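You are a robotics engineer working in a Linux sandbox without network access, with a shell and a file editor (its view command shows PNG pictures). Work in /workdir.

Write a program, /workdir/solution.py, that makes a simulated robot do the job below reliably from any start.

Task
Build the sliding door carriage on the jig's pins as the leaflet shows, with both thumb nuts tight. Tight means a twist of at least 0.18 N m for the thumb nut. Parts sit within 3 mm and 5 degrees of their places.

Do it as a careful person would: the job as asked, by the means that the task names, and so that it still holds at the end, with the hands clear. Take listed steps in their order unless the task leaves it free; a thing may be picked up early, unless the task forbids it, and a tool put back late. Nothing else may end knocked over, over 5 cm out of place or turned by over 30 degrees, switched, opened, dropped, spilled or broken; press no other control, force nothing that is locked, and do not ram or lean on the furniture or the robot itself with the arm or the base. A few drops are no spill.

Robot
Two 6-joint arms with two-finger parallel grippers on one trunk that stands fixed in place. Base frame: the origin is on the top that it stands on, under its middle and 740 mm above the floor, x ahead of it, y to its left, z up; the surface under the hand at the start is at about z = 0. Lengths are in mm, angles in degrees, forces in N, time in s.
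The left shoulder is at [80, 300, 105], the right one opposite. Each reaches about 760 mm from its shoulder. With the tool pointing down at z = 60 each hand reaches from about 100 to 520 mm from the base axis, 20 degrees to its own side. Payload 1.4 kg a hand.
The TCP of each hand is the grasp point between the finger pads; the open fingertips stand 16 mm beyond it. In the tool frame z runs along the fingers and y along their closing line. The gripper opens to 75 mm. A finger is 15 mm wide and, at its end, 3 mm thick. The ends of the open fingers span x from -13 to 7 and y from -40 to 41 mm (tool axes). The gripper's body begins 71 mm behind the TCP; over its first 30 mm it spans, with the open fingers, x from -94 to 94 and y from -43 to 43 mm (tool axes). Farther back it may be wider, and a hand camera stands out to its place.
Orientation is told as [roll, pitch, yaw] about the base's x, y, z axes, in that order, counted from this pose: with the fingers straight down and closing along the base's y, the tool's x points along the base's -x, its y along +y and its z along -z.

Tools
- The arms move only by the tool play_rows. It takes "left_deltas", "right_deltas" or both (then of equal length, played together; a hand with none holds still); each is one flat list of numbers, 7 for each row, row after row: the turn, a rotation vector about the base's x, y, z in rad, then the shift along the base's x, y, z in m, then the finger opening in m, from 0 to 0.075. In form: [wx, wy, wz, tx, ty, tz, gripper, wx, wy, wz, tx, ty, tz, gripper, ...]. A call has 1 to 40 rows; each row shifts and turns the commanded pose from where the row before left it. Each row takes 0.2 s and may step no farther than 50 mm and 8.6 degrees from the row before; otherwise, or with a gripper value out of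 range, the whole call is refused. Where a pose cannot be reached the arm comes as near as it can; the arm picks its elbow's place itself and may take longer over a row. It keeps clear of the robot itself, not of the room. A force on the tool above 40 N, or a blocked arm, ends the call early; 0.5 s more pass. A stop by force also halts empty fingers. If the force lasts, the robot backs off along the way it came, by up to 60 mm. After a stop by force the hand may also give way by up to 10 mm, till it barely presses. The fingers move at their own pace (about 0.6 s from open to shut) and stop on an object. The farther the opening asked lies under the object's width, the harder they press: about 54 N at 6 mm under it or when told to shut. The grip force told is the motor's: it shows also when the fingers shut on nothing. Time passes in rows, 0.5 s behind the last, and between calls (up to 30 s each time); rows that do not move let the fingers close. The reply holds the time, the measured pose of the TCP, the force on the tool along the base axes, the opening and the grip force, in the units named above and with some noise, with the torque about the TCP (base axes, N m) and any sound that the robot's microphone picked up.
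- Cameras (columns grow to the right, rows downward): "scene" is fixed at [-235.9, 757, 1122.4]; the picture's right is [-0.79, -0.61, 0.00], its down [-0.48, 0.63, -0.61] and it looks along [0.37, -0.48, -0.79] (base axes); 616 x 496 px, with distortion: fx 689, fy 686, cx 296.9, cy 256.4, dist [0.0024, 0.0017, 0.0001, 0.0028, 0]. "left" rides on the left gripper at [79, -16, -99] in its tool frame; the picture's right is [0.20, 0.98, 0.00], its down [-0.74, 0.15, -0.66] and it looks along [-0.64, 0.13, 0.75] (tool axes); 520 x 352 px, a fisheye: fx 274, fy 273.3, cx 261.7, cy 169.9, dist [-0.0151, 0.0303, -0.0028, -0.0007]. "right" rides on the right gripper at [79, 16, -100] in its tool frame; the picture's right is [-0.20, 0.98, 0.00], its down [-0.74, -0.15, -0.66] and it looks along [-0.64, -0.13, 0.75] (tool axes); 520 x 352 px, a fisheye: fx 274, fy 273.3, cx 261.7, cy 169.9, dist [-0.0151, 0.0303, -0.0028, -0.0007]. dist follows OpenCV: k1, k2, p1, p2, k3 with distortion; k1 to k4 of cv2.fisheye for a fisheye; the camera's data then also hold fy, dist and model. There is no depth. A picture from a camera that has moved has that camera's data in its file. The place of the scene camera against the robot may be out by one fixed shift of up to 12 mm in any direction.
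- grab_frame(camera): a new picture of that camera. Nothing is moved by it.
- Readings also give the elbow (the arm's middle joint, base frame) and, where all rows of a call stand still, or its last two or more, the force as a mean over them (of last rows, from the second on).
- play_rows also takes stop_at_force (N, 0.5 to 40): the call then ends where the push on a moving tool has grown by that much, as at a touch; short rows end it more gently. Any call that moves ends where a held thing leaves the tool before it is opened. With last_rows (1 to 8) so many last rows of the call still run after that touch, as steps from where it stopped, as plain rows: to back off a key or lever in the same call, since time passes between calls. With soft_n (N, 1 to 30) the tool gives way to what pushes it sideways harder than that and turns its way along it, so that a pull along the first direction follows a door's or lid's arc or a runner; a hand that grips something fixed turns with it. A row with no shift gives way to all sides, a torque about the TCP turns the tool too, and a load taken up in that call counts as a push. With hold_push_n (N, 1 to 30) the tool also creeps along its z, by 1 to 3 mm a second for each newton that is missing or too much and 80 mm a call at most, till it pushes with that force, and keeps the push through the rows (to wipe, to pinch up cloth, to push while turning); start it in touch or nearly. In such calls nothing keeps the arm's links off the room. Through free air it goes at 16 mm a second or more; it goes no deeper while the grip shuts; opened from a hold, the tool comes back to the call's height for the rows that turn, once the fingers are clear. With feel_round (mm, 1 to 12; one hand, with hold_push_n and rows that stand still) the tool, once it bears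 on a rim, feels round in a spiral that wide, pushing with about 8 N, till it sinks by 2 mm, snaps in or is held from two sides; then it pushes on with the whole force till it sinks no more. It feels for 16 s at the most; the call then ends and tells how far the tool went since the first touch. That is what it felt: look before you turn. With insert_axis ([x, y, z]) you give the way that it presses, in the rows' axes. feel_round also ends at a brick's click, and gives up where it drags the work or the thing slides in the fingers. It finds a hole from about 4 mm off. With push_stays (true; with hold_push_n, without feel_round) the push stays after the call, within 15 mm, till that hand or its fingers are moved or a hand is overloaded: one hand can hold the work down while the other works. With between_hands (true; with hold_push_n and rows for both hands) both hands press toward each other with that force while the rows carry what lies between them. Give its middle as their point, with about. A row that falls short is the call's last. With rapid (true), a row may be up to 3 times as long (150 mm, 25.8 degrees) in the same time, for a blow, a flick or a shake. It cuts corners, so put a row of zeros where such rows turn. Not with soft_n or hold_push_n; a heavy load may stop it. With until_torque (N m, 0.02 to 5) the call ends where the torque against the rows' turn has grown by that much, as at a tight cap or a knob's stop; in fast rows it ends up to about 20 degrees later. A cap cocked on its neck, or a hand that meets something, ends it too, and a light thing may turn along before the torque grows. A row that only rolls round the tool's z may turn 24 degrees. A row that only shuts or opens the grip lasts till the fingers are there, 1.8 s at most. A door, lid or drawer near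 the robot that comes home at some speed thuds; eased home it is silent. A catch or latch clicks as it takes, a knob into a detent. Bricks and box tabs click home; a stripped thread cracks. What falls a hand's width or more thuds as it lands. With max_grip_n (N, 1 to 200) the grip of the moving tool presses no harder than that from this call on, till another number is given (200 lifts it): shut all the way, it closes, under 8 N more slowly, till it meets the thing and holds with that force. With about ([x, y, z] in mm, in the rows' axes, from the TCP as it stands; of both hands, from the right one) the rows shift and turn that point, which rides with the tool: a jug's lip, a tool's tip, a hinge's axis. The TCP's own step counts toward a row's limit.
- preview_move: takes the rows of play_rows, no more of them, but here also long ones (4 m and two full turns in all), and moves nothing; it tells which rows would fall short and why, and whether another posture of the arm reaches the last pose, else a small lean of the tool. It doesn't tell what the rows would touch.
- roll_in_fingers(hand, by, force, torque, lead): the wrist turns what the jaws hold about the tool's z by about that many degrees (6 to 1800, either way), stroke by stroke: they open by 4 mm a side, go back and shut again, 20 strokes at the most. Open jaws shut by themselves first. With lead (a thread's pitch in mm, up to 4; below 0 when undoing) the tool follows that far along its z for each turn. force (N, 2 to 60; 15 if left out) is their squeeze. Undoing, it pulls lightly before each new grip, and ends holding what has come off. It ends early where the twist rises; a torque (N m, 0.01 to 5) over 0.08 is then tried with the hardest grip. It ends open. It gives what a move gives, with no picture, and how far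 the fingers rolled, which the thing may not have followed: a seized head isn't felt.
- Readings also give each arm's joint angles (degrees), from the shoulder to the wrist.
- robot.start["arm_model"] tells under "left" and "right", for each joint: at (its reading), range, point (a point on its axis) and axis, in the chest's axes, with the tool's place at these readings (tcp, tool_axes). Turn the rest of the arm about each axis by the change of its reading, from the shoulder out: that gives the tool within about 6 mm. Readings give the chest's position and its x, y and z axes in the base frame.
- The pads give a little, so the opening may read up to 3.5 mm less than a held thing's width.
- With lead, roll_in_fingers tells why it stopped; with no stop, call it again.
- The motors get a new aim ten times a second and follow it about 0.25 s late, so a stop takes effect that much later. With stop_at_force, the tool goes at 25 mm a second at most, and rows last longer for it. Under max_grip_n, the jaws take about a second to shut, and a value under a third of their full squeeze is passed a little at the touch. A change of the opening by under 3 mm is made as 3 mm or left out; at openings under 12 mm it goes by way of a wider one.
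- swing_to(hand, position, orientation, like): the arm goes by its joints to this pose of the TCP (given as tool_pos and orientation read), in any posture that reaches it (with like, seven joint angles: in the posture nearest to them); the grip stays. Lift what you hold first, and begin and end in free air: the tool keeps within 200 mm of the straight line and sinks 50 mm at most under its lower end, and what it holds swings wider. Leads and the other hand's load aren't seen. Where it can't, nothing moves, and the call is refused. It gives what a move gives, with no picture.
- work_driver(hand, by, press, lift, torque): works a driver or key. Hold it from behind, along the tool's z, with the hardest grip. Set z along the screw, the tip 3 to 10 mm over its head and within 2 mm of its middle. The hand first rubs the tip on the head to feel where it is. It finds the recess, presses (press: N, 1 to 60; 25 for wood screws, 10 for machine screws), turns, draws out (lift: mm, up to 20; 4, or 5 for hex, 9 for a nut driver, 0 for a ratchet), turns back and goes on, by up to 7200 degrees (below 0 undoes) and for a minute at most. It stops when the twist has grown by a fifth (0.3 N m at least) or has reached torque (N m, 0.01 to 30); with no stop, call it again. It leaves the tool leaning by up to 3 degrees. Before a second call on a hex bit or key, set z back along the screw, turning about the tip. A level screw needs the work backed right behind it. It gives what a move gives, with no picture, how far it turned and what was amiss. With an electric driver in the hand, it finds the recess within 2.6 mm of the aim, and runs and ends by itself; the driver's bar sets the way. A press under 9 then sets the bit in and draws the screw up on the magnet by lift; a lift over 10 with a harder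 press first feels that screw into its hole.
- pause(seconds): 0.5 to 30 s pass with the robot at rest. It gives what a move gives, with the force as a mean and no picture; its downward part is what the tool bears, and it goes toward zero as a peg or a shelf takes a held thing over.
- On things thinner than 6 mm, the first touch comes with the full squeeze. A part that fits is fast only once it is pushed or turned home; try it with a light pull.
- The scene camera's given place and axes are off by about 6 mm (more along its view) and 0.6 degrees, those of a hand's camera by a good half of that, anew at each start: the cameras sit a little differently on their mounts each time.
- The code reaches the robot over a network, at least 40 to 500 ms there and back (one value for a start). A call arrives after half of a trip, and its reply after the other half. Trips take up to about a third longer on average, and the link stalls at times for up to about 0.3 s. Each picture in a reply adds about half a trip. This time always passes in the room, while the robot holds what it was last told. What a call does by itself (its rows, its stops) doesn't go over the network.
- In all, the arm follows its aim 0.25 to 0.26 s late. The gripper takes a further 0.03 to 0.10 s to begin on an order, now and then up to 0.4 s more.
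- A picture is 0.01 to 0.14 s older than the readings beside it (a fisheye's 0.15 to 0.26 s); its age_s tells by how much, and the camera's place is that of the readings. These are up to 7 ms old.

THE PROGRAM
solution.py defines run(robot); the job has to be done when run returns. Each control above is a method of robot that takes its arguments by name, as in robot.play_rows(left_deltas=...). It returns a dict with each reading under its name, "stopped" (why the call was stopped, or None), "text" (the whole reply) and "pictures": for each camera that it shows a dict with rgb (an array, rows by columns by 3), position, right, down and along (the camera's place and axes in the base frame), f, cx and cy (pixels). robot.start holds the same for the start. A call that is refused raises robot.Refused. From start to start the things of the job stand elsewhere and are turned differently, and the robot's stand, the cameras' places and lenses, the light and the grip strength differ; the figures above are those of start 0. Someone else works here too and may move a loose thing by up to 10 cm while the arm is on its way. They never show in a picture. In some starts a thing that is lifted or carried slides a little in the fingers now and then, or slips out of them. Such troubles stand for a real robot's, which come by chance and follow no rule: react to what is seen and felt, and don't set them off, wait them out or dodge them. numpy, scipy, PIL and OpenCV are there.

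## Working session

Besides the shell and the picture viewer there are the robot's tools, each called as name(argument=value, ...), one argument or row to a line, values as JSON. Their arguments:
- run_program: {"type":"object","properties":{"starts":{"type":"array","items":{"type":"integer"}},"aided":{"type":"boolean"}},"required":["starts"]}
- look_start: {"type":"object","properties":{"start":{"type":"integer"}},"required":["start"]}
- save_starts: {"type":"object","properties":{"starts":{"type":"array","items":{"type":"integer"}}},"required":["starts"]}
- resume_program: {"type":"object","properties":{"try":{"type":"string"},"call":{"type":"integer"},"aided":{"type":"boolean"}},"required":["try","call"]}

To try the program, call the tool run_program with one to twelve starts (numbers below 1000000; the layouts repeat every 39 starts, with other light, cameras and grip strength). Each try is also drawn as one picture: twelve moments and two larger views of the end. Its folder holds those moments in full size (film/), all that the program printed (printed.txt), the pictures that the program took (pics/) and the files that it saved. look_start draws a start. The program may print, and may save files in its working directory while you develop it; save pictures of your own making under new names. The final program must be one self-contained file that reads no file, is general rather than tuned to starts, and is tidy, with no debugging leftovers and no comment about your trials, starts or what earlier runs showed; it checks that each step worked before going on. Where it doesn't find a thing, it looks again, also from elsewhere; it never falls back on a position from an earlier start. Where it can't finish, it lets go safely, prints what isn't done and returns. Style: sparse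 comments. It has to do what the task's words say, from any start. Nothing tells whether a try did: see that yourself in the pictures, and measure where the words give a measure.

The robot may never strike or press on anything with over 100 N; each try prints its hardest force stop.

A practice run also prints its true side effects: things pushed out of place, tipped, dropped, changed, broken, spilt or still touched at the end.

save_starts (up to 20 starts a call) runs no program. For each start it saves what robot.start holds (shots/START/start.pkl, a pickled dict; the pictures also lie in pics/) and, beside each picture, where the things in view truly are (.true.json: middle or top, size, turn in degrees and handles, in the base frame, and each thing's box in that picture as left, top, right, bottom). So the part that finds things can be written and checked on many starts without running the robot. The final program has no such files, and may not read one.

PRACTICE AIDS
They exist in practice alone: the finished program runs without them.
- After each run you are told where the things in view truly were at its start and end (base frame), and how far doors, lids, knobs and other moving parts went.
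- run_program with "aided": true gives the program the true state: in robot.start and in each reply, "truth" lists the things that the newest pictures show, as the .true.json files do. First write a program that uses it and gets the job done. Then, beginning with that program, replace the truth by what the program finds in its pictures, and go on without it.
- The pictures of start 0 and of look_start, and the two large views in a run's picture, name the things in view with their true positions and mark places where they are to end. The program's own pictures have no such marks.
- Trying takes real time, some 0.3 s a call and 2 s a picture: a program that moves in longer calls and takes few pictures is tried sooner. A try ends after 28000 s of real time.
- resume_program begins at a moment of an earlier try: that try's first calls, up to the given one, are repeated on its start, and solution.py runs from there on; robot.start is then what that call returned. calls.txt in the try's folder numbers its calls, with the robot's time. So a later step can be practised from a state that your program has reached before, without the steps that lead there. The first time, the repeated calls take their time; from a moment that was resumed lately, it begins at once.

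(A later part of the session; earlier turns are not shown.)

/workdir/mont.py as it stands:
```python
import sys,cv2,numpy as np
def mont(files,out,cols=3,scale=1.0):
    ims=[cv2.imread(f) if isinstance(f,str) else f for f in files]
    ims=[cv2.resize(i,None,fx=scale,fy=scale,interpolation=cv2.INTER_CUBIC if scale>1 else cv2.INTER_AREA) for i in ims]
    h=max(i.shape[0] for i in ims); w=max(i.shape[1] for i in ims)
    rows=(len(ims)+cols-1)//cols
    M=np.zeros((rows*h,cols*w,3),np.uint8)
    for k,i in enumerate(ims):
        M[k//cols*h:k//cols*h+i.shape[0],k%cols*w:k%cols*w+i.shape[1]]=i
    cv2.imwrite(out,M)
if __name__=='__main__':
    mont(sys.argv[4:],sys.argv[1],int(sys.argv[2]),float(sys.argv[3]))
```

run_program(
  starts=[2,3,5,7,8,10,11,12],
)

```text
start 2: the program ran to its end; ended at 568 s after 289 calls; force stops 0; side effects: none; picture: runs/016_start2/film.png
truly, at the start (base frame, mm): carriage frame middle [161.0, 649.0, 22.0], turned 115.0 degrees; axle bush middle [176.0, 278.0, 10.0], turned -34.0 degrees; grooved door wheel middle [574.0, 505.0, 8.0], turned -53.0 degrees; axle bush middle [437.0, 118.0, 10.0], turned -69.0 degrees; grooved door wheel middle [482.0, 248.0, 8.0], turned 83.0 degrees; anti-jump block middle [360.0, 31.0, 9.0], turned -95.0 degrees; end buffer middle [456.0, -38.0, 9.0], turned -89.0 degrees; track wiper middle [270.0, 369.0, 9.0], turned 85.0 degrees; cover bar middle [153.0, 2.0, 9.0], turned -150.0 degrees; thumb nut middle [461.0, 376.0, 8.0], turned 170.0 degrees; thumb nut middle [291.0, 190.0, 8.0], turned 0.0 degrees; leaflet middle [663.0, 187.0, 133.0], turned -78.0 degrees
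truly, at the end (base frame, mm): carriage frame middle [382.0, 270.0, 40.0], turned -90.0 degrees; axle bush middle [370.0, 312.0, 36.0], turned -34.0 degrees; grooved door wheel middle [574.0, 505.0, 8.0], turned -53.0 degrees; axle bush middle [285.0, 376.0, 9.0], turned -158.0 degrees; grooved door wheel middle [482.0, 248.0, 8.0], turned 83.0 degrees; anti-jump block middle [360.0, 31.0, 9.0], turned -95.0 degrees; end buffer middle [456.0, -38.0, 9.0], turned -89.0 degrees; track wiper middle [256.0, 366.0, 9.0], turned 66.0 degrees; cover bar middle [153.0, 2.0, 9.0], turned -150.0 degrees; thumb nut middle [461.0, 376.0, 8.0], turned 170.0 degrees; thumb nut middle [291.0, 190.0, 8.0], turned 0.0 degrees; leaflet middle [663.0, 187.0, 133.0], turned -78.0 degrees
Mishap while fitting the bush: test drop
Mishap while fitting the bush: it is not found within reach
Mishap while fitting the bush: it does not come into plain view
Mishap while fitting the bush: it is not found within reach
) for joint in q.T])))
    ~~~~~~~~~^^^^^^^^^^^^^^^^^^^^^^^^^^^^^^^^^^^^^^^^^^^^^^^^^^^^^^^^^^^^^^^^^^^^^^^^^^^^^
  File "solution.py", line 2027, in g
    r=f(s,*a,**k)
  File "solution.py", line 934, in move
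    if reason := self.play(poses):
                 ~~~~~~~~~^^^^^^^
  File "solution.py", line 2027, in g
    r=f(s,*a,**k)
  File "solution.py", line 926, in play
    reply = self.robot.play_rows(**deltas, **options)
  File "solution.py", line 2009, in g
    if s.t>LIMIT[0]: raise RuntimeError('time limit')
                     ^^^^^^^^^^^^^^^^^^^^^^^^^^^^^^^^
RuntimeError: time limit

start 3: the program ran to its end; ended at 955 s after 605 calls; force stops 0; side effects: none; picture: runs/016_start3/film.png
truly, at the start (base frame, mm): carriage frame middle [232.0, 132.0, 22.0], turned 92.0 degrees; axle bush middle [423.0, 460.0, 10.0], turned 47.0 degrees; grooved door wheel middle [491.0, 388.0, 8.0], turned 107.0 degrees; axle bush middle [331.0, -320.0, 10.0], turned 50.0 degrees; grooved door wheel middle [326.0, -411.0, 8.0], turned -17.0 degrees; anti-jump block middle [380.0, -269.0, 9.0], turned 85.0 degrees; end buffer middle [380.0, -144.0, 9.0], turned -25.0 degrees; track wiper middle [308.0, 269.0, 9.0], turned -17.0 degrees; cover bar middle [215.0, -172.0, 10.0], turned 150.0 degrees; thumb nut middle [438.0, 211.0, 8.0], turned 47.0 degrees; thumb nut middle [281.0, -56.0, 8.0], turned -11.0 degrees; leaflet middle [626.0, 97.0, 133.0], turned -76.0 degrees
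truly, at the end (base frame, mm): carriage frame middle [382.0, 70.0, 40.0], turned -90.0 degrees; axle bush middle [370.0, 113.0, 36.0], turned 55.0 degrees; grooved door wheel middle [370.0, 113.0, 36.0], turned 47.0 degrees; axle bush middle [370.0, 27.0, 36.0], turned 88.0 degrees; grooved door wheel middle [370.0, 27.0, 36.0], turned 58.0 degrees; anti-jump block middle [361.0, 70.0, 35.0], turned -90.0 degrees; end buffer middle [370.0, -16.0, 35.0], turned -89.0 degrees; track wiper middle [370.0, 153.0, 35.0], turned -90.0 degrees; cover bar middle [300.0, 16.0, 11.0], turned 122.0 degrees; thumb nut middle [438.0, 211.0, 8.0], turned 47.0 degrees; thumb nut middle [281.0, -56.0, 8.0], turned -11.0 degrees
Mishap while fitting the frame: test drop
Mishap while fitting the bush: test drop
Mishap while fitting the wiper: no clear way for the left arm
Mishap while fitting the bar: test drop
Mishap while fitting the bar: the grip missed
Mishap while fitting the bar: the grip missed
Mishap while fitting the bar: the grip missed
Mishap while fitting the bar: the grip missed
Mishap while fitting the bar: the grip missed
Mishap while fitting the bar: it is not found within reach
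Mishap while fitting the bar: the grip missed
Stopped (too many mishaps). Not done: fitting the bar, fitting the nut, tightening the nuts.

start 5: the program ran to its end; ended at 963 s after 578 calls; force stops 0; side effects: none; picture: runs/016_start5/film.png
truly, at the start (base frame, mm): carriage frame middle [319.0, 405.0, 22.0], turned -176.0 degrees; axle bush middle [283.0, 21.0, 10.0], turned -72.0 degrees; grooved door wheel middle [493.0, 232.0, 8.0], turned 54.0 degrees; axle bush middle [218.0, -70.0, 10.0], turned -105.0 degrees; grooved door wheel middle [352.0, -401.0, 8.0], turned 177.0 degrees; anti-jump block middle [338.0, -213.0, 9.0], turned -115.0 degrees; end buffer middle [541.0, -346.0, 9.0], turned -75.0 degrees; track wiper middle [433.0, 135.0, 9.0], turned 64.0 degrees; cover bar middle [157.0, -187.0, 9.0], turned 173.0 degrees; thumb nut middle [295.0, 154.0, 8.0], turned 39.0 degrees; thumb nut middle [476.0, -76.0, 8.0], turned 17.0 degrees; leaflet middle [660.0, -31.0, 133.0], turned -90.0 degrees; taped screw carton middle [750.0, 510.0, 30.0], turned -84.0 degrees
truly, at the end (base frame, mm): carriage frame middle [382.0, -30.0, 40.0], turned -90.0 degrees; grooved door wheel middle [371.0, -74.0, 36.0], turned 11.0 degrees; grooved door wheel middle [369.0, 13.0, 36.0], turned -163.0 degrees; anti-jump block middle [361.0, -30.0, 35.0], turned -90.0 degrees; end buffer middle [370.0, -116.0, 35.0], turned -90.0 degrees; track wiper middle [369.0, 53.0, 35.0], turned -90.0 degrees; cover bar middle [370.0, -30.0, 54.0], turned -90.0 degrees; thumb nut middle [370.0, -73.0, 58.0], turned 150.0 degrees; thumb nut middle [370.0, 13.0, 65.0], turned 31.0 degrees
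Mishap while fitting the frame: test drop
Mishap while fitting the wheel: test drop
Mishap while fitting the block: test drop
Mishap while fitting the wiper: test drop
Mishap while fitting the buffer: test drop
Mishap while fitting the bar: test drop
Mishap while fitting the nut: test drop

start 7: the program ran to its end; ended at 676 s after 467 calls; force stops 0; side effects: none; picture: runs/016_start7/film.png
truly, at the start (base frame, mm): carriage frame middle [297.0, 332.0, 32.0], turned -22.0 degrees; axle bush middle [485.0, 8.0, 10.0], turned 64.0 degrees; grooved door wheel middle [337.0, 487.0, 8.0], turned -145.0 degrees; axle bush middle [488.0, 138.0, 10.0], turned -11.0 degrees; grooved door wheel middle [394.0, -125.0, 8.0], turned -135.0 degrees; anti-jump block middle [313.0, -90.0, 9.0], turned 126.0 degrees; end buffer middle [122.0, -179.0, 9.0], turned -178.0 degrees; track wiper middle [500.0, 337.0, 9.0], turned -4.0 degrees; cover bar middle [190.0, 55.0, 9.0], turned -7.0 degrees; thumb nut middle [244.0, 114.0, 8.0], turned 80.0 degrees; thumb nut middle [492.0, 263.0, 8.0], turned 132.0 degrees; leaflet middle [655.0, 12.0, 133.0], turned -94.0 degrees
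truly, at the end (base frame, mm): carriage frame middle [382.0, 70.0, 40.0], turned -90.0 degrees; grooved door wheel middle [370.0, 113.0, 36.0], turned 140.0 degrees; grooved door wheel middle [370.0, 27.0, 36.0], turned -106.0 degrees; anti-jump block middle [360.0, 70.0, 35.0], turned -90.0 degrees; end buffer middle [370.0, -16.0, 35.0], turned -89.0 degrees; track wiper middle [370.0, 153.0, 35.0], turned -90.0 degrees; cover bar middle [369.0, 70.0, 54.0], turned -90.0 degrees; thumb nut middle [370.0, 27.0, 65.0], turned 34.0 degrees; thumb nut middle [370.0, 113.0, 65.0], turned 117.0 degrees
Mishap while fitting the frame: test drop
Mishap while fitting the bush: test drop
Mishap while fitting the block: test drop
Mishap while fitting the buffer: test drop
Mishap while fitting the bar: test drop

start 8: the program ran to its end; ended at 1233 s after 749 calls; force stops 0; side effects: none; picture: runs/016_start8/film.png
truly, at the start (base frame, mm): carriage frame middle [117.0, 110.0, 22.0], turned -11.0 degrees; axle bush middle [210.0, 243.0, 10.0], turned -88.0 degrees; grooved door wheel middle [312.0, 397.0, 8.0], turned 159.0 degrees; axle bush middle [321.0, -195.0, 10.0], turned 8.0 degrees; grooved door wheel middle [292.0, -83.0, 8.0], turned 47.0 degrees; anti-jump block middle [385.0, -190.0, 9.0], turned -29.0 degrees; end buffer middle [498.0, -303.0, 9.0], turned 109.0 degrees; track wiper middle [395.0, 307.0, 9.0], turned 162.0 degrees; cover bar middle [264.0, -248.0, 9.0], turned 91.0 degrees; thumb nut middle [410.0, 450.0, 8.0], turned -159.0 degrees; thumb nut middle [396.0, -106.0, 8.0], turned -121.0 degrees; leaflet middle [563.0, -18.0, 133.0], turned -95.0 degrees; taped screw carton middle [650.0, 610.0, 30.0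], turned -84.0 degrees
truly, at the end (base frame, mm): carriage frame middle [282.0, 70.0, 40.0], turned -90.0 degrees; axle bush middle [269.0, 113.0, 36.0], turned 164.0 degrees; grooved door wheel middle [269.0, 114.0, 36.0], turned 152.0 degrees; axle bush middle [269.0, 26.0, 36.0], turned 47.0 degrees; grooved door wheel middle [269.0, 26.0, 36.0], turned 76.0 degrees; anti-jump block middle [261.0, 70.0, 35.0], turned -90.0 degrees; end buffer middle [270.0, -16.0, 35.0], turned -90.0 degrees; track wiper middle [269.0, 153.0, 35.0], turned -90.0 degrees; cover bar middle [181.0, 66.0, 9.0], turned 101.0 degrees; thumb nut middle [410.0, 450.0, 8.0], turned -159.0 degrees; thumb nut middle [336.0, -483.0, 8.0], turned -71.0 degrees; leaflet middle [424.0, -271.0, 133.0], turned -95.0 degrees
Mishap while fitting the frame: test drop
Mishap while fitting the bush: test drop
Mishap while fitting the wheel: test drop
Mishap while fitting the block: test drop
Mishap while fitting the wiper: the grip missed
Mishap while fitting the wiper: test drop
Mishap while fitting the wiper: the grip missed
Mishap while fitting the wiper: the grip missed
Mishap while fitting the bar: test drop
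Mishap while fitting the bar: the grip missed
Mishap while fitting the bar: the grip missed
Mishap while fitting the bar: the grip missed
Mishap while fitting the bar: the grip missed
Mishap while fitting the bar: the grip missed
Mishap while fitting the bar: it is not found within reach
Mishap while fitting the bar: the grip missed
Stopped (too many mishaps). Not done: fitting the bar, fitting the nut, tightening the nuts.

start 10: the program ran to its end; ended at 600 s after 434 calls; force stops 0; side effects: none; picture: runs/016_start10/film.png
truly, at the start (base frame, mm): carriage frame middle [155.0, 122.0, 22.0], turned 0.0 degrees; axle bush middle [304.0, 243.0, 10.0], turned 29.0 degrees; grooved door wheel middle [455.0, 315.0, 8.0], turned -145.0 degrees; axle bush middle [423.0, -183.0, 10.0], turned 155.0 degrees; grooved door wheel middle [375.0, -263.0, 8.0], turned 172.0 degrees; anti-jump block middle [389.0, -340.0, 9.0], turned -128.0 degrees; end buffer middle [277.0, -20.0, 9.0], turned -152.0 degrees; track wiper middle [379.0, 374.0, 9.0], turned 70.0 degrees; cover bar middle [160.0, -30.0, 9.0], turned 105.0 degrees; thumb nut middle [470.0, -1.0, 8.0], turned 25.0 degrees; leaflet middle [648.0, 3.0, 133.0], turned -86.0 degrees
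truly, at the end (base frame, mm): carriage frame middle [382.0, 70.0, 40.0], turned -90.0 degrees; grooved door wheel middle [369.0, 113.0, 36.0], turned -169.0 degrees; grooved door wheel middle [370.0, 27.0, 36.0], turned -143.0 degrees; anti-jump block middle [360.0, 69.0, 35.0], turned -90.0 degrees; end buffer middle [369.0, -16.0, 35.0], turned -90.0 degrees; track wiper middle [370.0, 153.0, 35.0], turned -90.0 degrees; cover bar middle [370.0, 69.0, 54.0], turned 90.0 degrees; thumb nut middle [370.0, 113.0, 65.0], turned 64.0 degrees; thumb nut middle [369.0, 27.0, 65.0], turned 100.0 degrees
Mishap while fitting the wheel: test drop
Mishap while fitting the wiper: test drop
Mishap while fitting the bar: test drop

start 11: the program ran to its end; ended at 966 s after 507 calls; force stops 0; side effects: none; picture: runs/016_start11/film.png
truly, at the start (base frame, mm): carriage frame middle [183.0, 127.0, 22.0], turned -125.0 degrees; axle bush middle [217.0, 374.0, 10.0], turned 41.0 degrees; grooved door wheel middle [542.0, 317.0, 8.0], turned 6.0 degrees; axle bush middle [351.0, -84.0, 10.0], turned 21.0 degrees; grooved door wheel middle [430.0, -257.0, 8.0], turned -100.0 degrees; anti-jump block middle [567.0, -329.0, 9.0], turned -80.0 degrees; end buffer middle [350.0, -386.0, 9.0], turned 149.0 degrees; track wiper middle [312.0, 256.0, 9.0], turned 58.0 degrees; cover bar middle [128.0, -153.0, 9.0], turned -56.0 degrees; thumb nut middle [382.0, 513.0, 8.0], turned 12.0 degrees; thumb nut middle [251.0, -91.0, 8.0], turned 126.0 degrees; leaflet middle [660.0, 16.0, 133.0], turned -85.0 degrees
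truly, at the end (base frame, mm): carriage frame middle [382.0, 69.0, 40.0], turned -90.0 degrees; axle bush middle [370.0, 113.0, 36.0], turned 27.0 degrees; grooved door wheel middle [369.0, 27.0, 36.0], turned -36.0 degrees; grooved door wheel middle [370.0, 113.0, 36.0], turned -56.0 degrees; anti-jump block middle [361.0, 69.0, 35.0], turned -90.0 degrees; end buffer middle [283.0, 123.0, 18.0], turned 165.0 degrees; track wiper middle [369.0, 153.0, 35.0], turned -89.0 degrees; cover bar middle [128.0, -153.0, 9.0], turned -56.0 degrees; thumb nut middle [382.0, 513.0, 8.0], turned 12.0 degrees; thumb nut middle [251.0, -91.0, 8.0], turned 126.0 degrees
Mishap while fitting the frame: the left arm was stopped: stopped in row 7 (left hand): the held thing left the tool; the commanded pose is now the measured one
Mishap while fitting the block: test drop
Mishap while fitting the buffer: test drop
Mishap while fitting the buffer: it does not come into plain view
Mishap while fitting the buffer: it does not come into plain view
) for joint in q.T])))
    ~~~~~~~~~^^^^^^^^^^^^^^^^^^^^^^^^^^^^^^^^^^^^^^^^^^^^^^^^^^^^^^^^^^^^^^^^^^^^^^^^^^^^^
  File "solution.py", line 2027, in g
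    r=f(s,*a,**k)
  File "solution.py", line 934, in move
    if reason := self.play(poses):
                 ~~~~~~~~~^^^^^^^
  File "solution.py", line 2027, in g
    r=f(s,*a,**k)
  File "solution.py", line 926, in play
    reply = self.robot.play_rows(**deltas, **options)
  File "solution.py", line 2009, in g
    if s.t>LIMIT[0]: raise RuntimeError('time limit')
                     ^^^^^^^^^^^^^^^^^^^^^^^^^^^^^^^^
RuntimeError: time limit

start 12: the program ran to its end; ended at 1253 s after 526 calls; force stops 0; side effects: none; picture: runs/016_start12/film.png
truly, at the start (base frame, mm): carriage frame middle [338.0, 451.0, 28.0], turned -180.0 degrees; axle bush middle [302.0, 281.0, 10.0], turned 123.0 degrees; grooved door wheel middle [281.0, 91.0, 8.0], turned -137.0 degrees; axle bush middle [362.0, -159.0, 10.0], turned 109.0 degrees; grooved door wheel middle [445.0, -258.0, 8.0], turned -95.0 degrees; anti-jump block middle [220.0, -215.0, 9.0], turned -133.0 degrees; end buffer middle [210.0, 93.0, 9.0], turned -29.0 degrees; track wiper middle [571.0, 415.0, 9.0], turned 1.0 degrees; cover bar middle [172.0, -52.0, 9.0], turned -180.0 degrees; thumb nut middle [435.0, 325.0, 8.0], turned -145.0 degrees; thumb nut middle [477.0, 10.0, 8.0], turned -6.0 degrees; leaflet middle [656.0, 81.0, 133.0], turned -89.0 degrees
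truly, at the end (base frame, mm): carriage frame middle [338.0, 451.0, 28.0], turned -180.0 degrees; axle bush middle [302.0, 281.0, 10.0], turned 123.0 degrees; grooved door wheel middle [281.0, 91.0, 8.0], turned -137.0 degrees; axle bush middle [362.0, -159.0, 10.0], turned 109.0 degrees; grooved door wheel middle [445.0, -258.0, 8.0], turned -95.0 degrees; anti-jump block middle [220.0, -215.0, 9.0], turned -133.0 degrees; end buffer middle [210.0, 93.0, 9.0], turned -29.0 degrees; track wiper middle [571.0, 415.0, 9.0], turned 1.0 degrees; cover bar middle [172.0, -52.0, 9.0], turned -180.0 degrees; thumb nut middle [435.0, 325.0, 8.0], turned -145.0 degrees; thumb nut middle [477.0, 10.0, 8.0], turned -6.0 degrees
Mishap while fitting the frame: it is not found within reach
Mishap while fitting the frame: it is not found within reach
Mishap while fitting the frame: it is not found within reach
Mishap while fitting the frame: it is not found within reach
Mishap while fitting the frame: it is not found within reach
Mishap while fitting the frame: it is not found within reach
Mishap while fitting the frame: it is not found within reach
Mishap while fitting the frame: it is not found within reach
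Stopped (too many mishaps). Not done: fitting the frame, fitting the bush, fitting the wheel, fitting the block, fitting the wiper, fitting the buffer, fitting the bar, fitting the nut, tightening the nuts.
```

```bash
cd /workdir; ls runs/016_start8/film | tr '\n' ' '; python3 mont.py v/m.png 4 0.6 $(ls runs/016_start8/film/*scene* 2>/dev/null | head -12 || ls runs/016_start8/film/* | head -12); grep -E "leaflet|STOP|SOUND" runs/016_start8/log.txt | cut -c1-120 | head
```

```text
00_0s.png 01_54s.png 02_104s.png 03_169s.png 04_256s.png 05_391s.png 06_567s.png 07_686s.png 08_838s.png 09_1036s.png 10_1160s.png 11_1233s.png    5     9   15   plant leaflet [ 534. -571.    0.] 180 Traceback (most recent call last):
  File "/workdir/mont.py", line 12, in <module>
    mont(sys.argv[4:],sys.argv[1],int(sys.argv[2]),float(sys.argv[3]))
    ~~~~^^^^^^^^^^^^^^^^^^^^^^^^^^^^^^^^^^^^^^^^^^^^^^^^^^^^^^^^^^^^^^
  File "/workdir/mont.py", line 5, in mont
    h=max(i.shape[0] for i in ims); w=max(i.shape[1] for i in ims)
ValueError: max() iterable argument is empty
```

View /workdir/runs/016_start8/film.png

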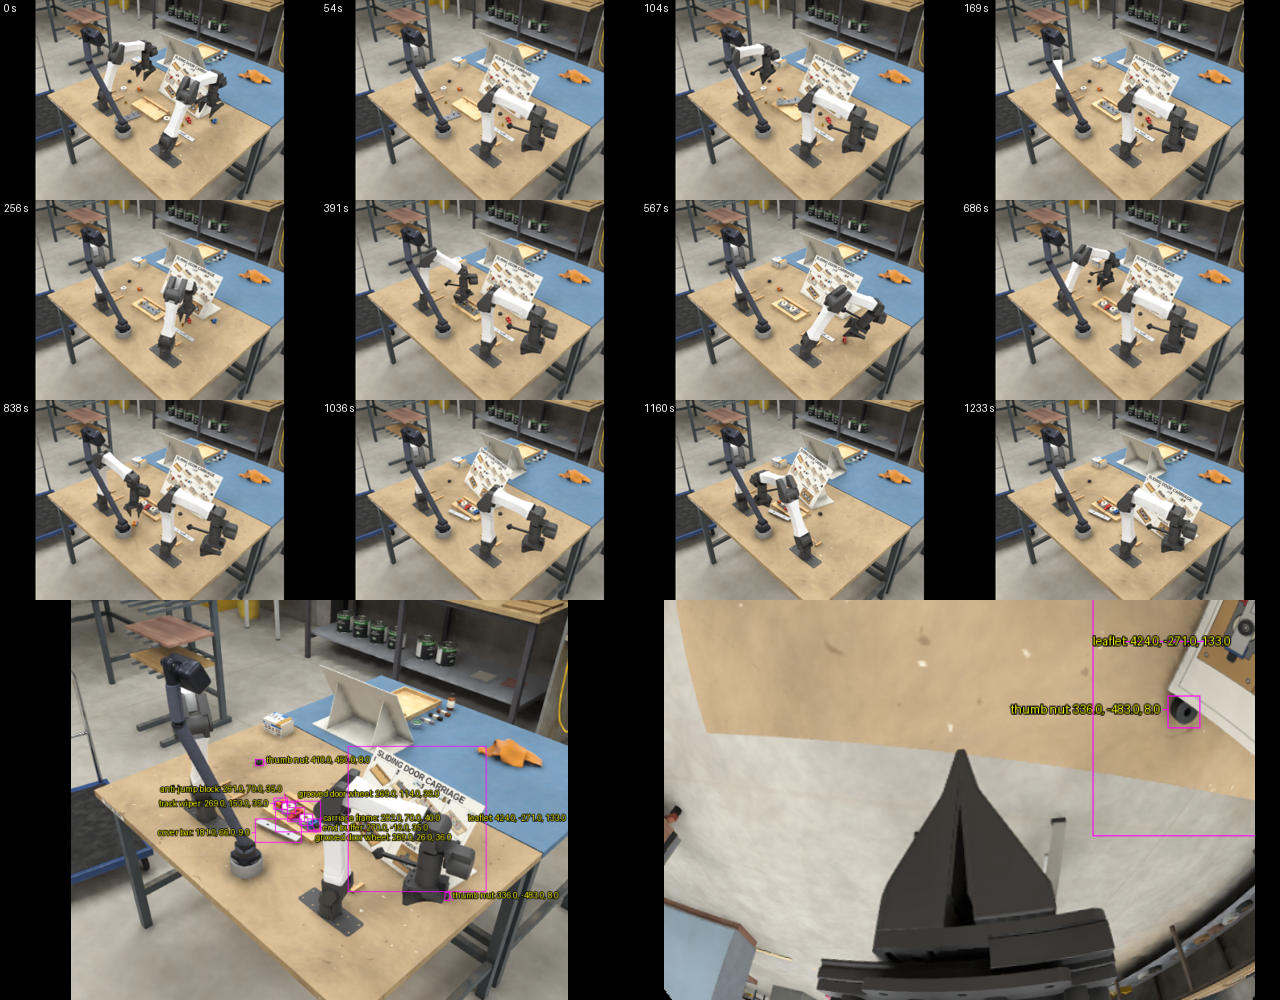

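```bash
cd /workdir; head -22 runs/016_start8/log.txt | sed -E 's/ +/ /g' | cut -c1-120; grep -o "lea:[0-9.]*" runs/016_start8/log.txt | tr '\n' ' ' | cut -c1-400; echo; grep "plant leaflet" runs/01[456]*/log.txt | sed -E 's/ +/ /g; s/runs.//; s/.log.txt//' | awk '{printf "%s %s | ",$1,$2}'; python3 mont.py v/m.png 2 0.8 runs/016_start8/L0000.jpg runs/016_start8/L0005.jpg
```

```text
 0 0 4 plant jig [293. 101. -0.] -90 
 0 0 5 plant wheel [306. -53. -0.] 0 ?
 0 0 5 look s jig:0.88 whe:0.86 
 3 9 8 plant bar [ 278. -219. 0.] 91 
 3 9 9 plant buffer [ 515. -280. 0.] 109 ?
 3 9 9 look s jig:0.85 res:0.86 bar:0.86 buf:0.81 
 4 9 13 plant wheel [318. 414. -0.] 0 
 4 9 13 plant nut [416. 467. 0.] 0 
 4 9 13 look l jig:0.88 res:0.90 whe:0.94 nut:0.87 
 5 9 15 plant leaflet [ 534. -571. 0.] 180 
 5 9 16 plant block [ 397. -171. 0.] -29 
 5 9 16 plant nut [402. -95. 0.] 0 
 5 9 16 plant bush [ 327. -184. -0.] 0 
 5 9 16 look r bar:0.88 whe:0.95 lea:0.94 blo:0.93 nut:0.89 bus:0.78 
 10 29 17 look s jig:0.87 bar:0.83 blo:0.79 whe:0.83 res:0.88 lea:0.00 
 13 36 18 plant wiper [394. 322. -0.] 162 
 13 36 18 look l jig:0.92 bar:0.84 blo:0.83 buf:0.67 whe:0.89 nut:0.81 bus:0.54 res:0.93 lea:0.64 wip:0.92 
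 15 40 19 plant bush [214. 255. 0.] -0 
 15 40 19 look l jig:0.91 blo:0.91 wip:0.93 buf:0.78 whe:0.92 whe:0.92 nut:0.71 nut:0.86 bus:0.54 bus:0.72 
 17 46 20 plant frame [119. 110. -1.] -11 
 17 46 20 look l jig:0.88 buf:0.00 nut:0.82 res:0.88 fra:0.89 
 22 61 20 look r jig:0.91 fra:0.91 blo:0.93 whe:0.88 whe:0.83 nut:0.57 nut:0.89 bus:0.60 res:0.95 
lea:0.94 lea:0.00 lea:0.64 lea:0.71 lea:0.85 lea:0.88 lea:0.92 lea:0.71 lea:0.60 lea:0.71 lea:0.51 lea:0.70 lea:0.79 lea:0.71 lea:0.78 lea:0.77 lea:0.78 lea:0.63 lea:0.69 lea:0.78 lea:0.70 lea:0.77 lea:0.69 lea:0.74 lea:0.72 lea:0.71 lea:0.73 lea:0.87 lea:0.87 lea:0.67 lea:0.71 lea:0.84 lea:0.83 lea:0.84 lea:0.83 lea:0.89 lea:0.87 lea:0.70 lea:0.60 lea:0.96 lea:0.93 lea:0.96 lea:0.71 lea:0.54 lea:

014_start0: 0 | 014_start1: 0 | 014_start2: 0 | 014_start3: 0 | 014_start4: 0 | 014_start5: 0 | 014_start6: 0 | 014_start7: 0 | 015_start0: 0 | 015_start1: 0 | 015_start10: 0 | 015_start11: 0 | 015_start3: 0 | 015_start4: 0 | 015_start5: 0 | 015_start7: 0 | 015_start8: 5 | 015_start9: 0 | 016_start10: 0 | 016_start11: 0 | 016_start12: 0 | 016_start2: 0 | 016_start3: 0 | 016_start5: 0 | 016_start7: 0 | 016_start8: 5 | 
```

View /workdir/v/m.png

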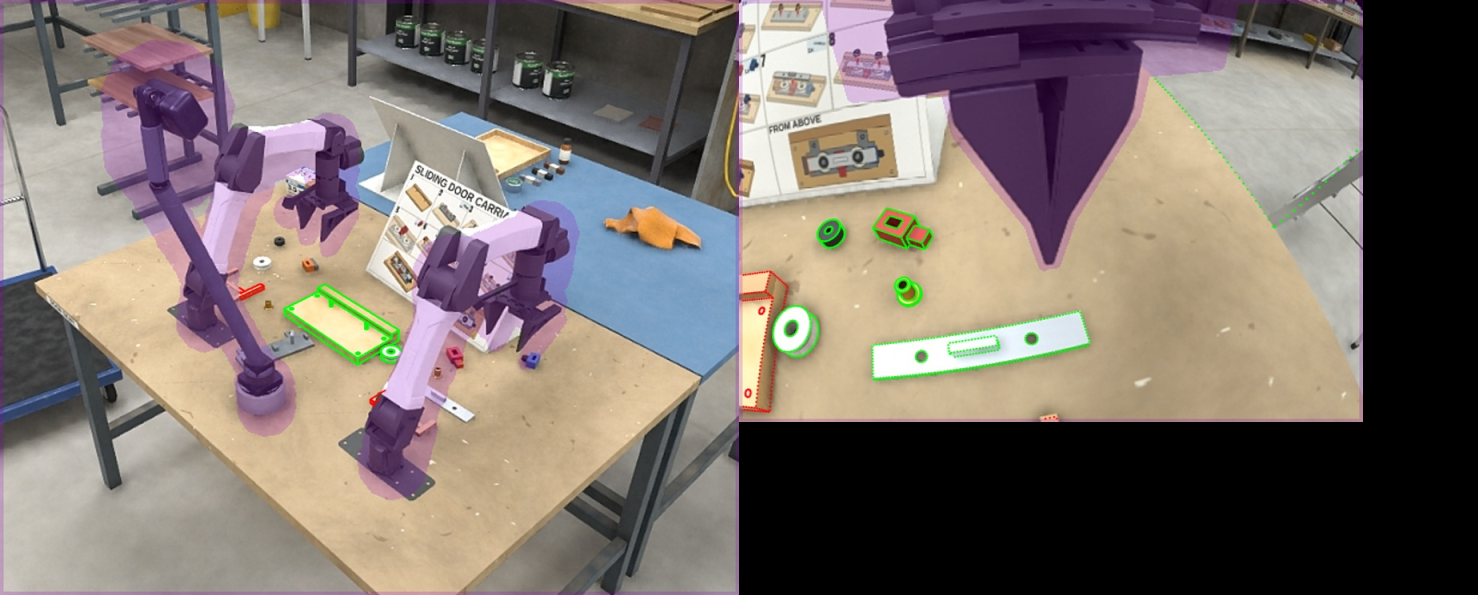

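```bash
cd /workdir; wc -l src/*.py; cat src/a_geom.py src/b_shapes.py src/c_chain.py
```

```text
  140 src/a_geom.py
  158 src/b_shapes.py
   70 src/c_chain.py
  177 src/d_picture.py
  203 src/e_belief.py
   53 src/f_hand.py
  179 src/g_arm.py
  381 src/h_world.py
  152 src/i_motion.py
  164 src/j_plan.py
  312 src/k_job.py
 1989 total
"""Builds the sliding door carriage on its jig, guided by the cameras.

Lengths are in mm and angles in rad. A twist is (rotation vector, shift).
"""
from collections import namedtuple
from contextlib import suppress
from functools import cached_property

import cv2
import numpy as np
from scipy.spatial import cKDTree
from scipy.spatial.distance import cdist
from scipy.spatial.transform import Rotation

EX, EY, EZ = np.eye(3)
DOWN = np.diag([-1.0, 1.0, -1.0, 1.0])
norm = np.linalg.norm
rad, deg = np.radians, np.degrees
rng = np.random.default_rng(0)


class Trouble(Exception):
    """A step that went wrong and may be tried again."""


# ---------------------------------------------------------------- geometry

def pose(R=np.eye(3), t=(0, 0, 0)):
    R, t = np.asarray(R, float), np.asarray(t, float)
    T = np.zeros(np.broadcast_shapes(R.shape[:-2], t.shape[:-1]) + (4, 4))
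    T[..., :3, :3], T[..., :3, 3], T[..., 3, 3] = R, t, 1
    return T


def rot(v):
    v = np.asarray(v, float)
    if v.ndim == 1:
        return cv2.Rodrigues(v)[0]
    return Rotation.from_rotvec(v.reshape(-1, 3)).as_matrix().reshape(v.shape + (3,))


def turn(axis, angle):
    return pose(rot(np.multiply.outer(angle, axis)))


def shift(x=0.0, y=0.0, z=0.0):
    return pose(t=np.stack(np.broadcast_arrays(x, y, z), -1))


def flat(x, y, yaw=0.0, z=0.0):
    return shift(x, y, z) @ turn(EZ, yaw)


def inv(T):
    R = np.swapaxes(T[..., :3, :3], -1, -2)
    return pose(R, -(R @ T[..., :3, 3:])[..., 0])


def apply(T, P):
    """Points (n, 3) under one pose or a stack of poses."""
    t = T[..., :3, 3] if T.ndim == 2 else T[..., None, :3, 3]
    return np.asarray(P, float) @ np.swapaxes(T[..., :3, :3], -1, -2) + t


def nudge(v):
    v = np.asarray(v, float)
    return pose(rot(v[..., :3]), v[..., 3:])


def twist(T):
    turns = Rotation.from_matrix(T[..., :3, :3].reshape(-1, 3, 3)).as_rotvec()
    return np.concatenate([turns.reshape(T.shape[:-2] + (3,)), T[..., :3, 3]], -1)


def difference(A, B):
    """The turn and shift from pose A to pose B, in the room's axes."""
    R = B[..., :3, :3] @ np.swapaxes(A[..., :3, :3], -1, -2)
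    return twist(pose(R, B[..., :3, 3] - A[..., :3, 3]))


def between(A, B, part):
    return A @ nudge(np.multiply.outer(part, twist(inv(A) @ B)))


def adjoint(T):
    R = T[:3, :3]
    return np.block([[R, np.zeros((3, 3))], [np.cross(T[:3, 3], R.T).T, R]])


def spread(tilt, yaw, across, up):
    """Variances of a twist, from deviations in degrees and mm."""
    return np.r_[rad([tilt, tilt, yaw]), across, across, up] ** 2


def heading(T):
    return np.arctan2(T[..., 1, 0], T[..., 0, 0])


def lean(T):
    return np.arccos(np.clip(np.abs(T[..., 2, 2]), 0, 1))


def wrap(a, period=2 * np.pi):
    return (a + period / 2) % period - period / 2


def unit(v):
    return v / (norm(v, axis=-1, keepdims=True) + 1e-12)


def orthonormal(R):
    u, _, vt = np.linalg.svd(np.asarray(R, float))
    return u @ vt


def grid(*axes):
    return np.stack(np.meshgrid(*axes, indexing="ij"), -1).reshape(-1, len(axes))


def span(a, b, step):
    return np.linspace(a, b, int(np.ceil(abs(b - a) / step)) + 1)


def ramp(x, zero, one):
    return np.clip((x - zero) / (one - zero), 0, 1)


def thin(rows, most):
    return rows[::1 + len(rows) // most]


def piecewise(function, rows):
    return np.concatenate([function(part) for part in np.array_split(rows, 1 + len(rows) // 2000)])


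def densify(points, step):
    return np.vstack([points[:1]] + [np.linspace(a, b, int(np.abs(b - a).max() / step) + 2)[1:]
                                     for a, b in zip(points, points[1:])])


# ---------------------------------------------------------------- shapes

class Shape:
    """Boxes (x0, x1, y0, y1, z0, z1) and upright cylinders (x, y, r, z0, z1), by colour.

    Slots (x0, x1, y0, y1, z) and bores (x, y, r, z) are the rims of its holes; `rounded`
    boxes stand in for pieces without sharp edges.
    """

    def __init__(self, solids, slots=(), bores=(), rounded=None, step=2.0):
        sharp = [s for group in solids.values() for s in group]
        solids = {**solids, **(rounded or {})}
        every = [s for group in solids.values() for s in group]
        self.boxes = np.array([s for s in every if len(s) == 6], float).reshape(-1, 3, 2)
        self.cylinders = np.array([s for s in every if len(s) == 5], float).reshape(-1, 5)
        self.step = step
        self._sample_edges(sharp, slots, bores)
        self.skin = np.vstack([self._fill(s, max(2 * step, 4), 0) for s in every])
        self.skin = self.skin[self.distance(self.skin) > -0.1]
        self.centre = (self.skin.min(0) + self.skin.max(0)) / 2
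        self.radius = norm(self.skin - self.centre, axis=1).max()
        self.height = self.skin[:, 2].max()
        self.patches = {}
        for colour, group in solids.items():
            P = np.vstack([self._fill(s, 1.6 * step, 1.5) for s in group])
            P = P[self.distance(P + 2 * EZ) > 0]
            for x0, x1, y0, y1, _ in slots:
                P = P[(np.abs(P[:, 0]) > (x1 - x0) / 2 + 1) | (np.abs(P[:, 1]) > (y1 - y0) / 2 + 1)]
            for x, y, r, _ in bores:
                P = P[norm(P[:, :2] - (x, y), axis=1) > r + 0.5]
            self.patches[colour] = P[::1 + len(P) // 150]

    @staticmethod
    def _fill(s, step, inset):
        if len(s) == 6:
            return grid(span(s[0] + inset, s[1] - inset, step),
                        span(s[2] + inset, s[3] - inset, step), span(s[4], s[5], step))
        x, y, r, z0, z1 = s
        return np.vstack([grid([0], span(z0, z1, step))[:, [0, 0, 1]] +
                          (x + q * np.cos(a), y + q * np.sin(a), 0)
                          for q in span(0, r - inset, step)
                          for a in span(0, 2 * np.pi, step / max(q, 0.1))[1:]])

    def _sample_edges(self, solids, slots, bores):
        rows = []

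        def line(p, q, a, b):
            length = norm(q - p)
            for t in span(1.5, length - 1.5, self.step) if length > 4 else [length / 2]:
                rows.append([p + (q - p) * t / length, (q - p) / length, a, b])

        def ring(x, y, r, z, up, out):
            for a in span(0, 2 * np.pi, min(self.step / r, 0.4))[1:]:
                e = np.array([np.cos(a), np.sin(a), 0])
                rows.append([e * r + (x, y, z), np.cross(EZ, e), EZ * up, e * out])

        for s in solids:
            if len(s) == 5:
                ring(*s[:3], s[4], 1, 1)
                ring(*s[:4], -1, 1)
                continue
            for k, si, sj in grid([0, 1, 2], [0, 1], [0, 1]):
                (e, ei, ej), b = np.roll(np.eye(3), -k, 0), np.roll(np.reshape(s, (3, 2)), -k, 0)
                p = ei * b[1, si] + ej * b[2, sj]
                line(p + e * b[0, 0], p + e * b[0, 1], ei * (2 * si - 1), ej * (2 * sj - 1))
        outer = len(rows)
        for x0, x1, y0, y1, z in slots:
            c = np.array([[x0, y0, 0], [x1, y0, 0], [x1, y1, 0], [x0, y1, 0]], float)
            for k in range(4):
                line(c[k - 1] + z * EZ, c[k] + z * EZ, EZ, 0 * EZ)
                line(c[k - 1], c[k], -EZ, 0 * EZ)
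        for x, y, r, z in bores:
            ring(x, y, r, z, 1, 0)
            ring(x, y, r, 0, -1, 0)
        P, T, A, B = np.swapaxes(np.array(rows), 0, 1)
        sides = np.array([a * A + b * B for a, b in grid([1, -1], [1, -1])])
        free = np.array([self.distance(P + 0.1 * s) > 0 for s in sides])
        keep = (free.sum(0) % 2 == 1) | (np.arange(len(P)) >= outer)
        out = unit((sides * free[..., None]).sum(0))
        self.edges = np.stack([P, T, out], 1)[keep]

    def distance(self, P):
        """Signed distance of points from the solid."""
        d = np.full(P.shape[:-1], np.inf)
        gaps = [np.abs(P - b.mean(1)) - np.ptp(b, axis=1) / 2 for b in self.boxes]
        gaps += [np.stack([np.hypot(P[..., 0] - x, P[..., 1] - y) - r,
                           np.abs(P[..., 2] - (z0 + z1) / 2) - (z1 - z0) / 2], -1)
                 for x, y, r, z0, z1 in self.cylinders]
        for g in gaps:
            d = np.minimum(d, norm(np.maximum(g, 0), axis=-1) + np.minimum(g.max(-1), 0))
        return d

    def hides(self, P, eye):
        """Which points lie behind the solid, seen from eye."""
        D = eye - P
        D = np.where(np.abs(D) < 1e-9, 1e-9, D)
        hit = np.zeros(len(P), bool)
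        for b in self.boxes:
            t0, t1 = (b[:, 0] - P) / D, (b[:, 1] - P) / D
            hit |= np.minimum(t0, t1).max(1).clip(0) < np.maximum(t0, t1).min(1).clip(None, 1)
        for x, y, r, z0, z1 in self.cylinders:
            o = P[:, :2] - (x, y)
            a, b = (D[:, :2] ** 2).sum(1), (o * D[:, :2]).sum(1)
            w = np.sqrt(np.maximum(b * b - a * ((o * o).sum(1) - r * r), 0))
            t0, t1 = (z0 - P[:, 2]) / D[:, 2], (z1 - P[:, 2]) / D[:, 2]
            hit |= (np.maximum((-b - w) / a, np.minimum(t0, t1)).clip(0) <
                    np.minimum((-b + w) / a, np.maximum(t0, t1)).clip(None, 1))
        return hit

    def outline(self, eye):
        """Point, tangent and outward direction of the edges that face eye."""
        rows = [self.edges]
        for x, y, r, z0, z1 in self.cylinders[self.cylinders[:, 2] < 20]:
            d = eye[:2] - (x, y)
            for side in (-1, 1):
                a = np.arctan2(d[1], d[0]) + side * np.arccos(min(1, r / norm(d)))
                e = np.array([np.cos(a), np.sin(a), 0])
                rows += [[[e * r + (x, y, z), EZ, e]] for z in span(z0, z1, self.step)[1:-1]]
        E = np.vstack(rows)
        return E[~self.hides(E[:, 0] + 0.15 * E[:, 2], eye)]


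def box(x, y, z0, z1, at=(0, 0)):
    return at[0] - x, at[0] + x, at[1] - y, at[1] + y, z0, z1


BOTH = (-1, 1)
STUD, TAB, PIN = 43.0, 77.0, 60.0
SHAPES = {
    "jig": Shape({"plywood": [(-125, 125, -60, 65.5, 0, 18)],
                  "beech": [(-125, 125, 43.4, 65.5, 18, 30)]
                  + [(s * PIN, 27.8, 3, 18, 32) for s in BOTH]},
                 bores=[(s * 113.5, y, 3.4, 18) for s in BOTH for y in (-48, 30.4)], step=3.5),
    "frame": Shape({"steel": [box(85, 26, 0, 8), box(4.5, 7.8, 8, 19.7)]
                    + [box(12, 12, 0, 5, (s * PIN, 38)) for s in BOTH]
                    + [box(2.5, 7.8, 8, 19.7, (s * TAB, 0)) for s in BOTH]
                    + [(s * STUD, 0, 4, 8, 43.2) for s in BOTH]},
                   bores=[(s * PIN, 39.1, 4.7, 5) for s in BOTH], step=2.5),
    "bush": Shape({"brass": [(0, 0, 10.8, 0, 3), (0, 0, 7, 3, 18.8)]}, bores=[(0, 0, 4.6, 18.8)], step=1.5),
    "wheel": Shape({"white": [(0, 0, 22, 2, 14.9), (0, 0, 10, 0, 2)]}, bores=[(0, 0, 7.6, 14.9)]),
    "block": Shape({"red": [box(13, 18, 0, 18), (-8, 8, -36, -18, 0, 11)]},
                   slots=[(-5.55, 5.55, -8.6, 8.6, 18)]),
    "wiper": Shape({"orange": [(-12, 9, -17, 17, 0, 18)], "felt": [(-22, -12, -20, 20, 2, 16)]},
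                   slots=[(-3.55, 3.55, -8.55, 8.55, 18)]),
    "buffer": Shape({"blue": [(-9, 12, -17, 17, 0, 18)]}, slots=[(-3.55, 3.55, -8.55, 8.55, 18)],
                    rounded={"black": [(12, 26, -8, 8, 1, 17)]}),
    "bar": Shape({"aluminium": [box(85, 14, 0, 5), box(18, 3.8, 5, 17)]},
                 bores=[(s * STUD, 0, 4.7, 5) for s in BOTH], step=2.5),
    "nut": Shape({"black": [(0, 0, 13.9, 4.7, 16.1), (0, 0, 7, 0, 4.7)]}, bores=[(0, 0, 4.55, 16.1)], step=1.5),
    "rests": Shape({"beech": [box(6, 50, 0, 10.2, (-301 + s * 51.5, -80.3)) for s in BOTH]
                    + [box(6, 25, 0, 10.2, (300.7 + s * 61.3, -100.3)) for s in BOTH]
                    + [box(45.5, 5, 0, 6, (-301, -80.6)), box(55.3, 5, 0, 6, (300.7, -100.8))]}, step=4),
    "leaflet": Shape({"paper": [(-210, 210, 0, 302, -1.5, 0)]},
                     rounded={"stand": [(-205, 205, 0, 270, -150, -3)]}, step=10),
}
ROUND = ("bush", "wheel", "nut")


# ---------------------------------------------------------------- kinematics

class Chain:
    """An arm's six joints: a swing, three parallel pitches, a side tilt and a roll."""

    def __init__(self, model, chest):
        real = [i for i, (lo, hi) in enumerate(model["range"]) if hi > lo]
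        self.zero, self.limits = rad(model["at"])[real], rad(model["range"])[real]
        self.points = np.array(model["point"], float)[real] + chest
        self.axes = unit(np.array(model["axis"], float)[real])
        self.home = pose(orthonormal(np.transpose(model["tool_axes"])), model["tcp"] + chest)
        self.base = self.points[0] * (1, 1, 0)
        normal, tilt, roll = self.axes[3:]
        self.wrist = self.points[4] + tilt * ((self.points[5] - self.points[4]) @ tilt)
        self.radial = np.cross(normal, EZ)
        self.basis = orthonormal(np.transpose([tilt, normal, np.cross(tilt, normal)]))
        local = self.basis.T @ roll
        self.roll_sign = np.sign(local[2])
        self.tilt_zero = np.arctan(-local[1] / local[2])
        plane = np.vstack([self.points[1:4], self.wrist]) - self.base
        self.plane = plane[:, 2] + 1j * (plane @ self.radial)
        upper, fore = np.diff(self.plane[:3])
        self.straight = self.zero[2] - np.angle(fore / upper)

    def links(self, q):
        """How each link has moved from the model's posture."""
        R = rot((np.asarray(q) - self.zero)[..., None] * self.axes)
        T = pose(R, self.points - (R @ self.points[..., None])[..., 0])
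        for i in range(1, 6):
            T[..., i, :, :] = T[..., i - 1, :, :] @ T[..., i, :, :]
        return T

    def tool(self, q):
        return self.links(q)[..., 5, :, :] @ self.home

    def jacobian(self, q):
        T = self.links(q)
        axes = (T[:, :3, :3] @ self.axes[..., None])[..., 0]
        return np.hstack([axes, np.cross(apply(T, self.points[:, None])[:, 0], axes)]).T

    def solve(self, T):
        """Joint angles for tool poses; the arm is stretched out toward those beyond its reach."""
        M = T.reshape(-1, 4, 4) @ inv(self.home)
        w = apply(M, self.wrist[None])[:, 0] - self.base
        out = np.hypot(w[:, 0], w[:, 1])
        aside = np.arcsin(np.clip((self.wrist - self.base) @ self.axes[3] / out, -1, 1))
        swing = wrap(np.arctan2(w[:, 1], w[:, 0]) - aside - np.arctan2(*self.radial[1::-1]))
        R = rot(np.outer(-swing, EZ)) @ M[:, :3, :3]
        R = self.basis.T @ R @ self.basis @ rot(EX * self.tilt_zero)
        pitch = np.arctan2(R[:, 0, 2], R[:, 2, 2])
        tilt = np.arcsin(np.clip(-R[:, 1, 2], -1, 1)) - self.tilt_zero
        roll = np.arctan2(R[:, 1, 0], R[:, 1, 1]) * self.roll_sign
        shoulder, elbow, knuckle, wrist = self.plane
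        upper, fore = elbow - shoulder, knuckle - elbow
        reach = w[:, 2] + 1j * out * np.cos(aside) - (wrist - knuckle) * np.exp(1j * pitch) - shoulder
        cos = (np.abs(reach) ** 2 - abs(upper) ** 2 - abs(fore) ** 2) / (2 * abs(upper * fore))
        bend = np.arccos(np.clip(cos, -1, 1))
        flex = bend - np.angle(fore / upper)
        lift = np.angle(reach / (upper + fore * np.exp(1j * flex)))
        q = self.zero + np.stack([swing * self.axes[0, 2], lift, flex,
                                  wrap(pitch - lift - flex), tilt, roll], 1)
        q[:, 0] = wrap(q[:, 0] - self.limits[0].mean()) + self.limits[0].mean()
        return q.reshape(T.shape[:-2] + (6,))

    def room(self, q):
        """By how many degrees the joints stay inside their limits and short of full stretch."""
        room = np.minimum(q - self.limits[:, 0], self.limits[:, 1] - q).min(-1)
        return deg(np.minimum(room, (q[..., 2] - self.straight) / 3 - rad(2)))
```

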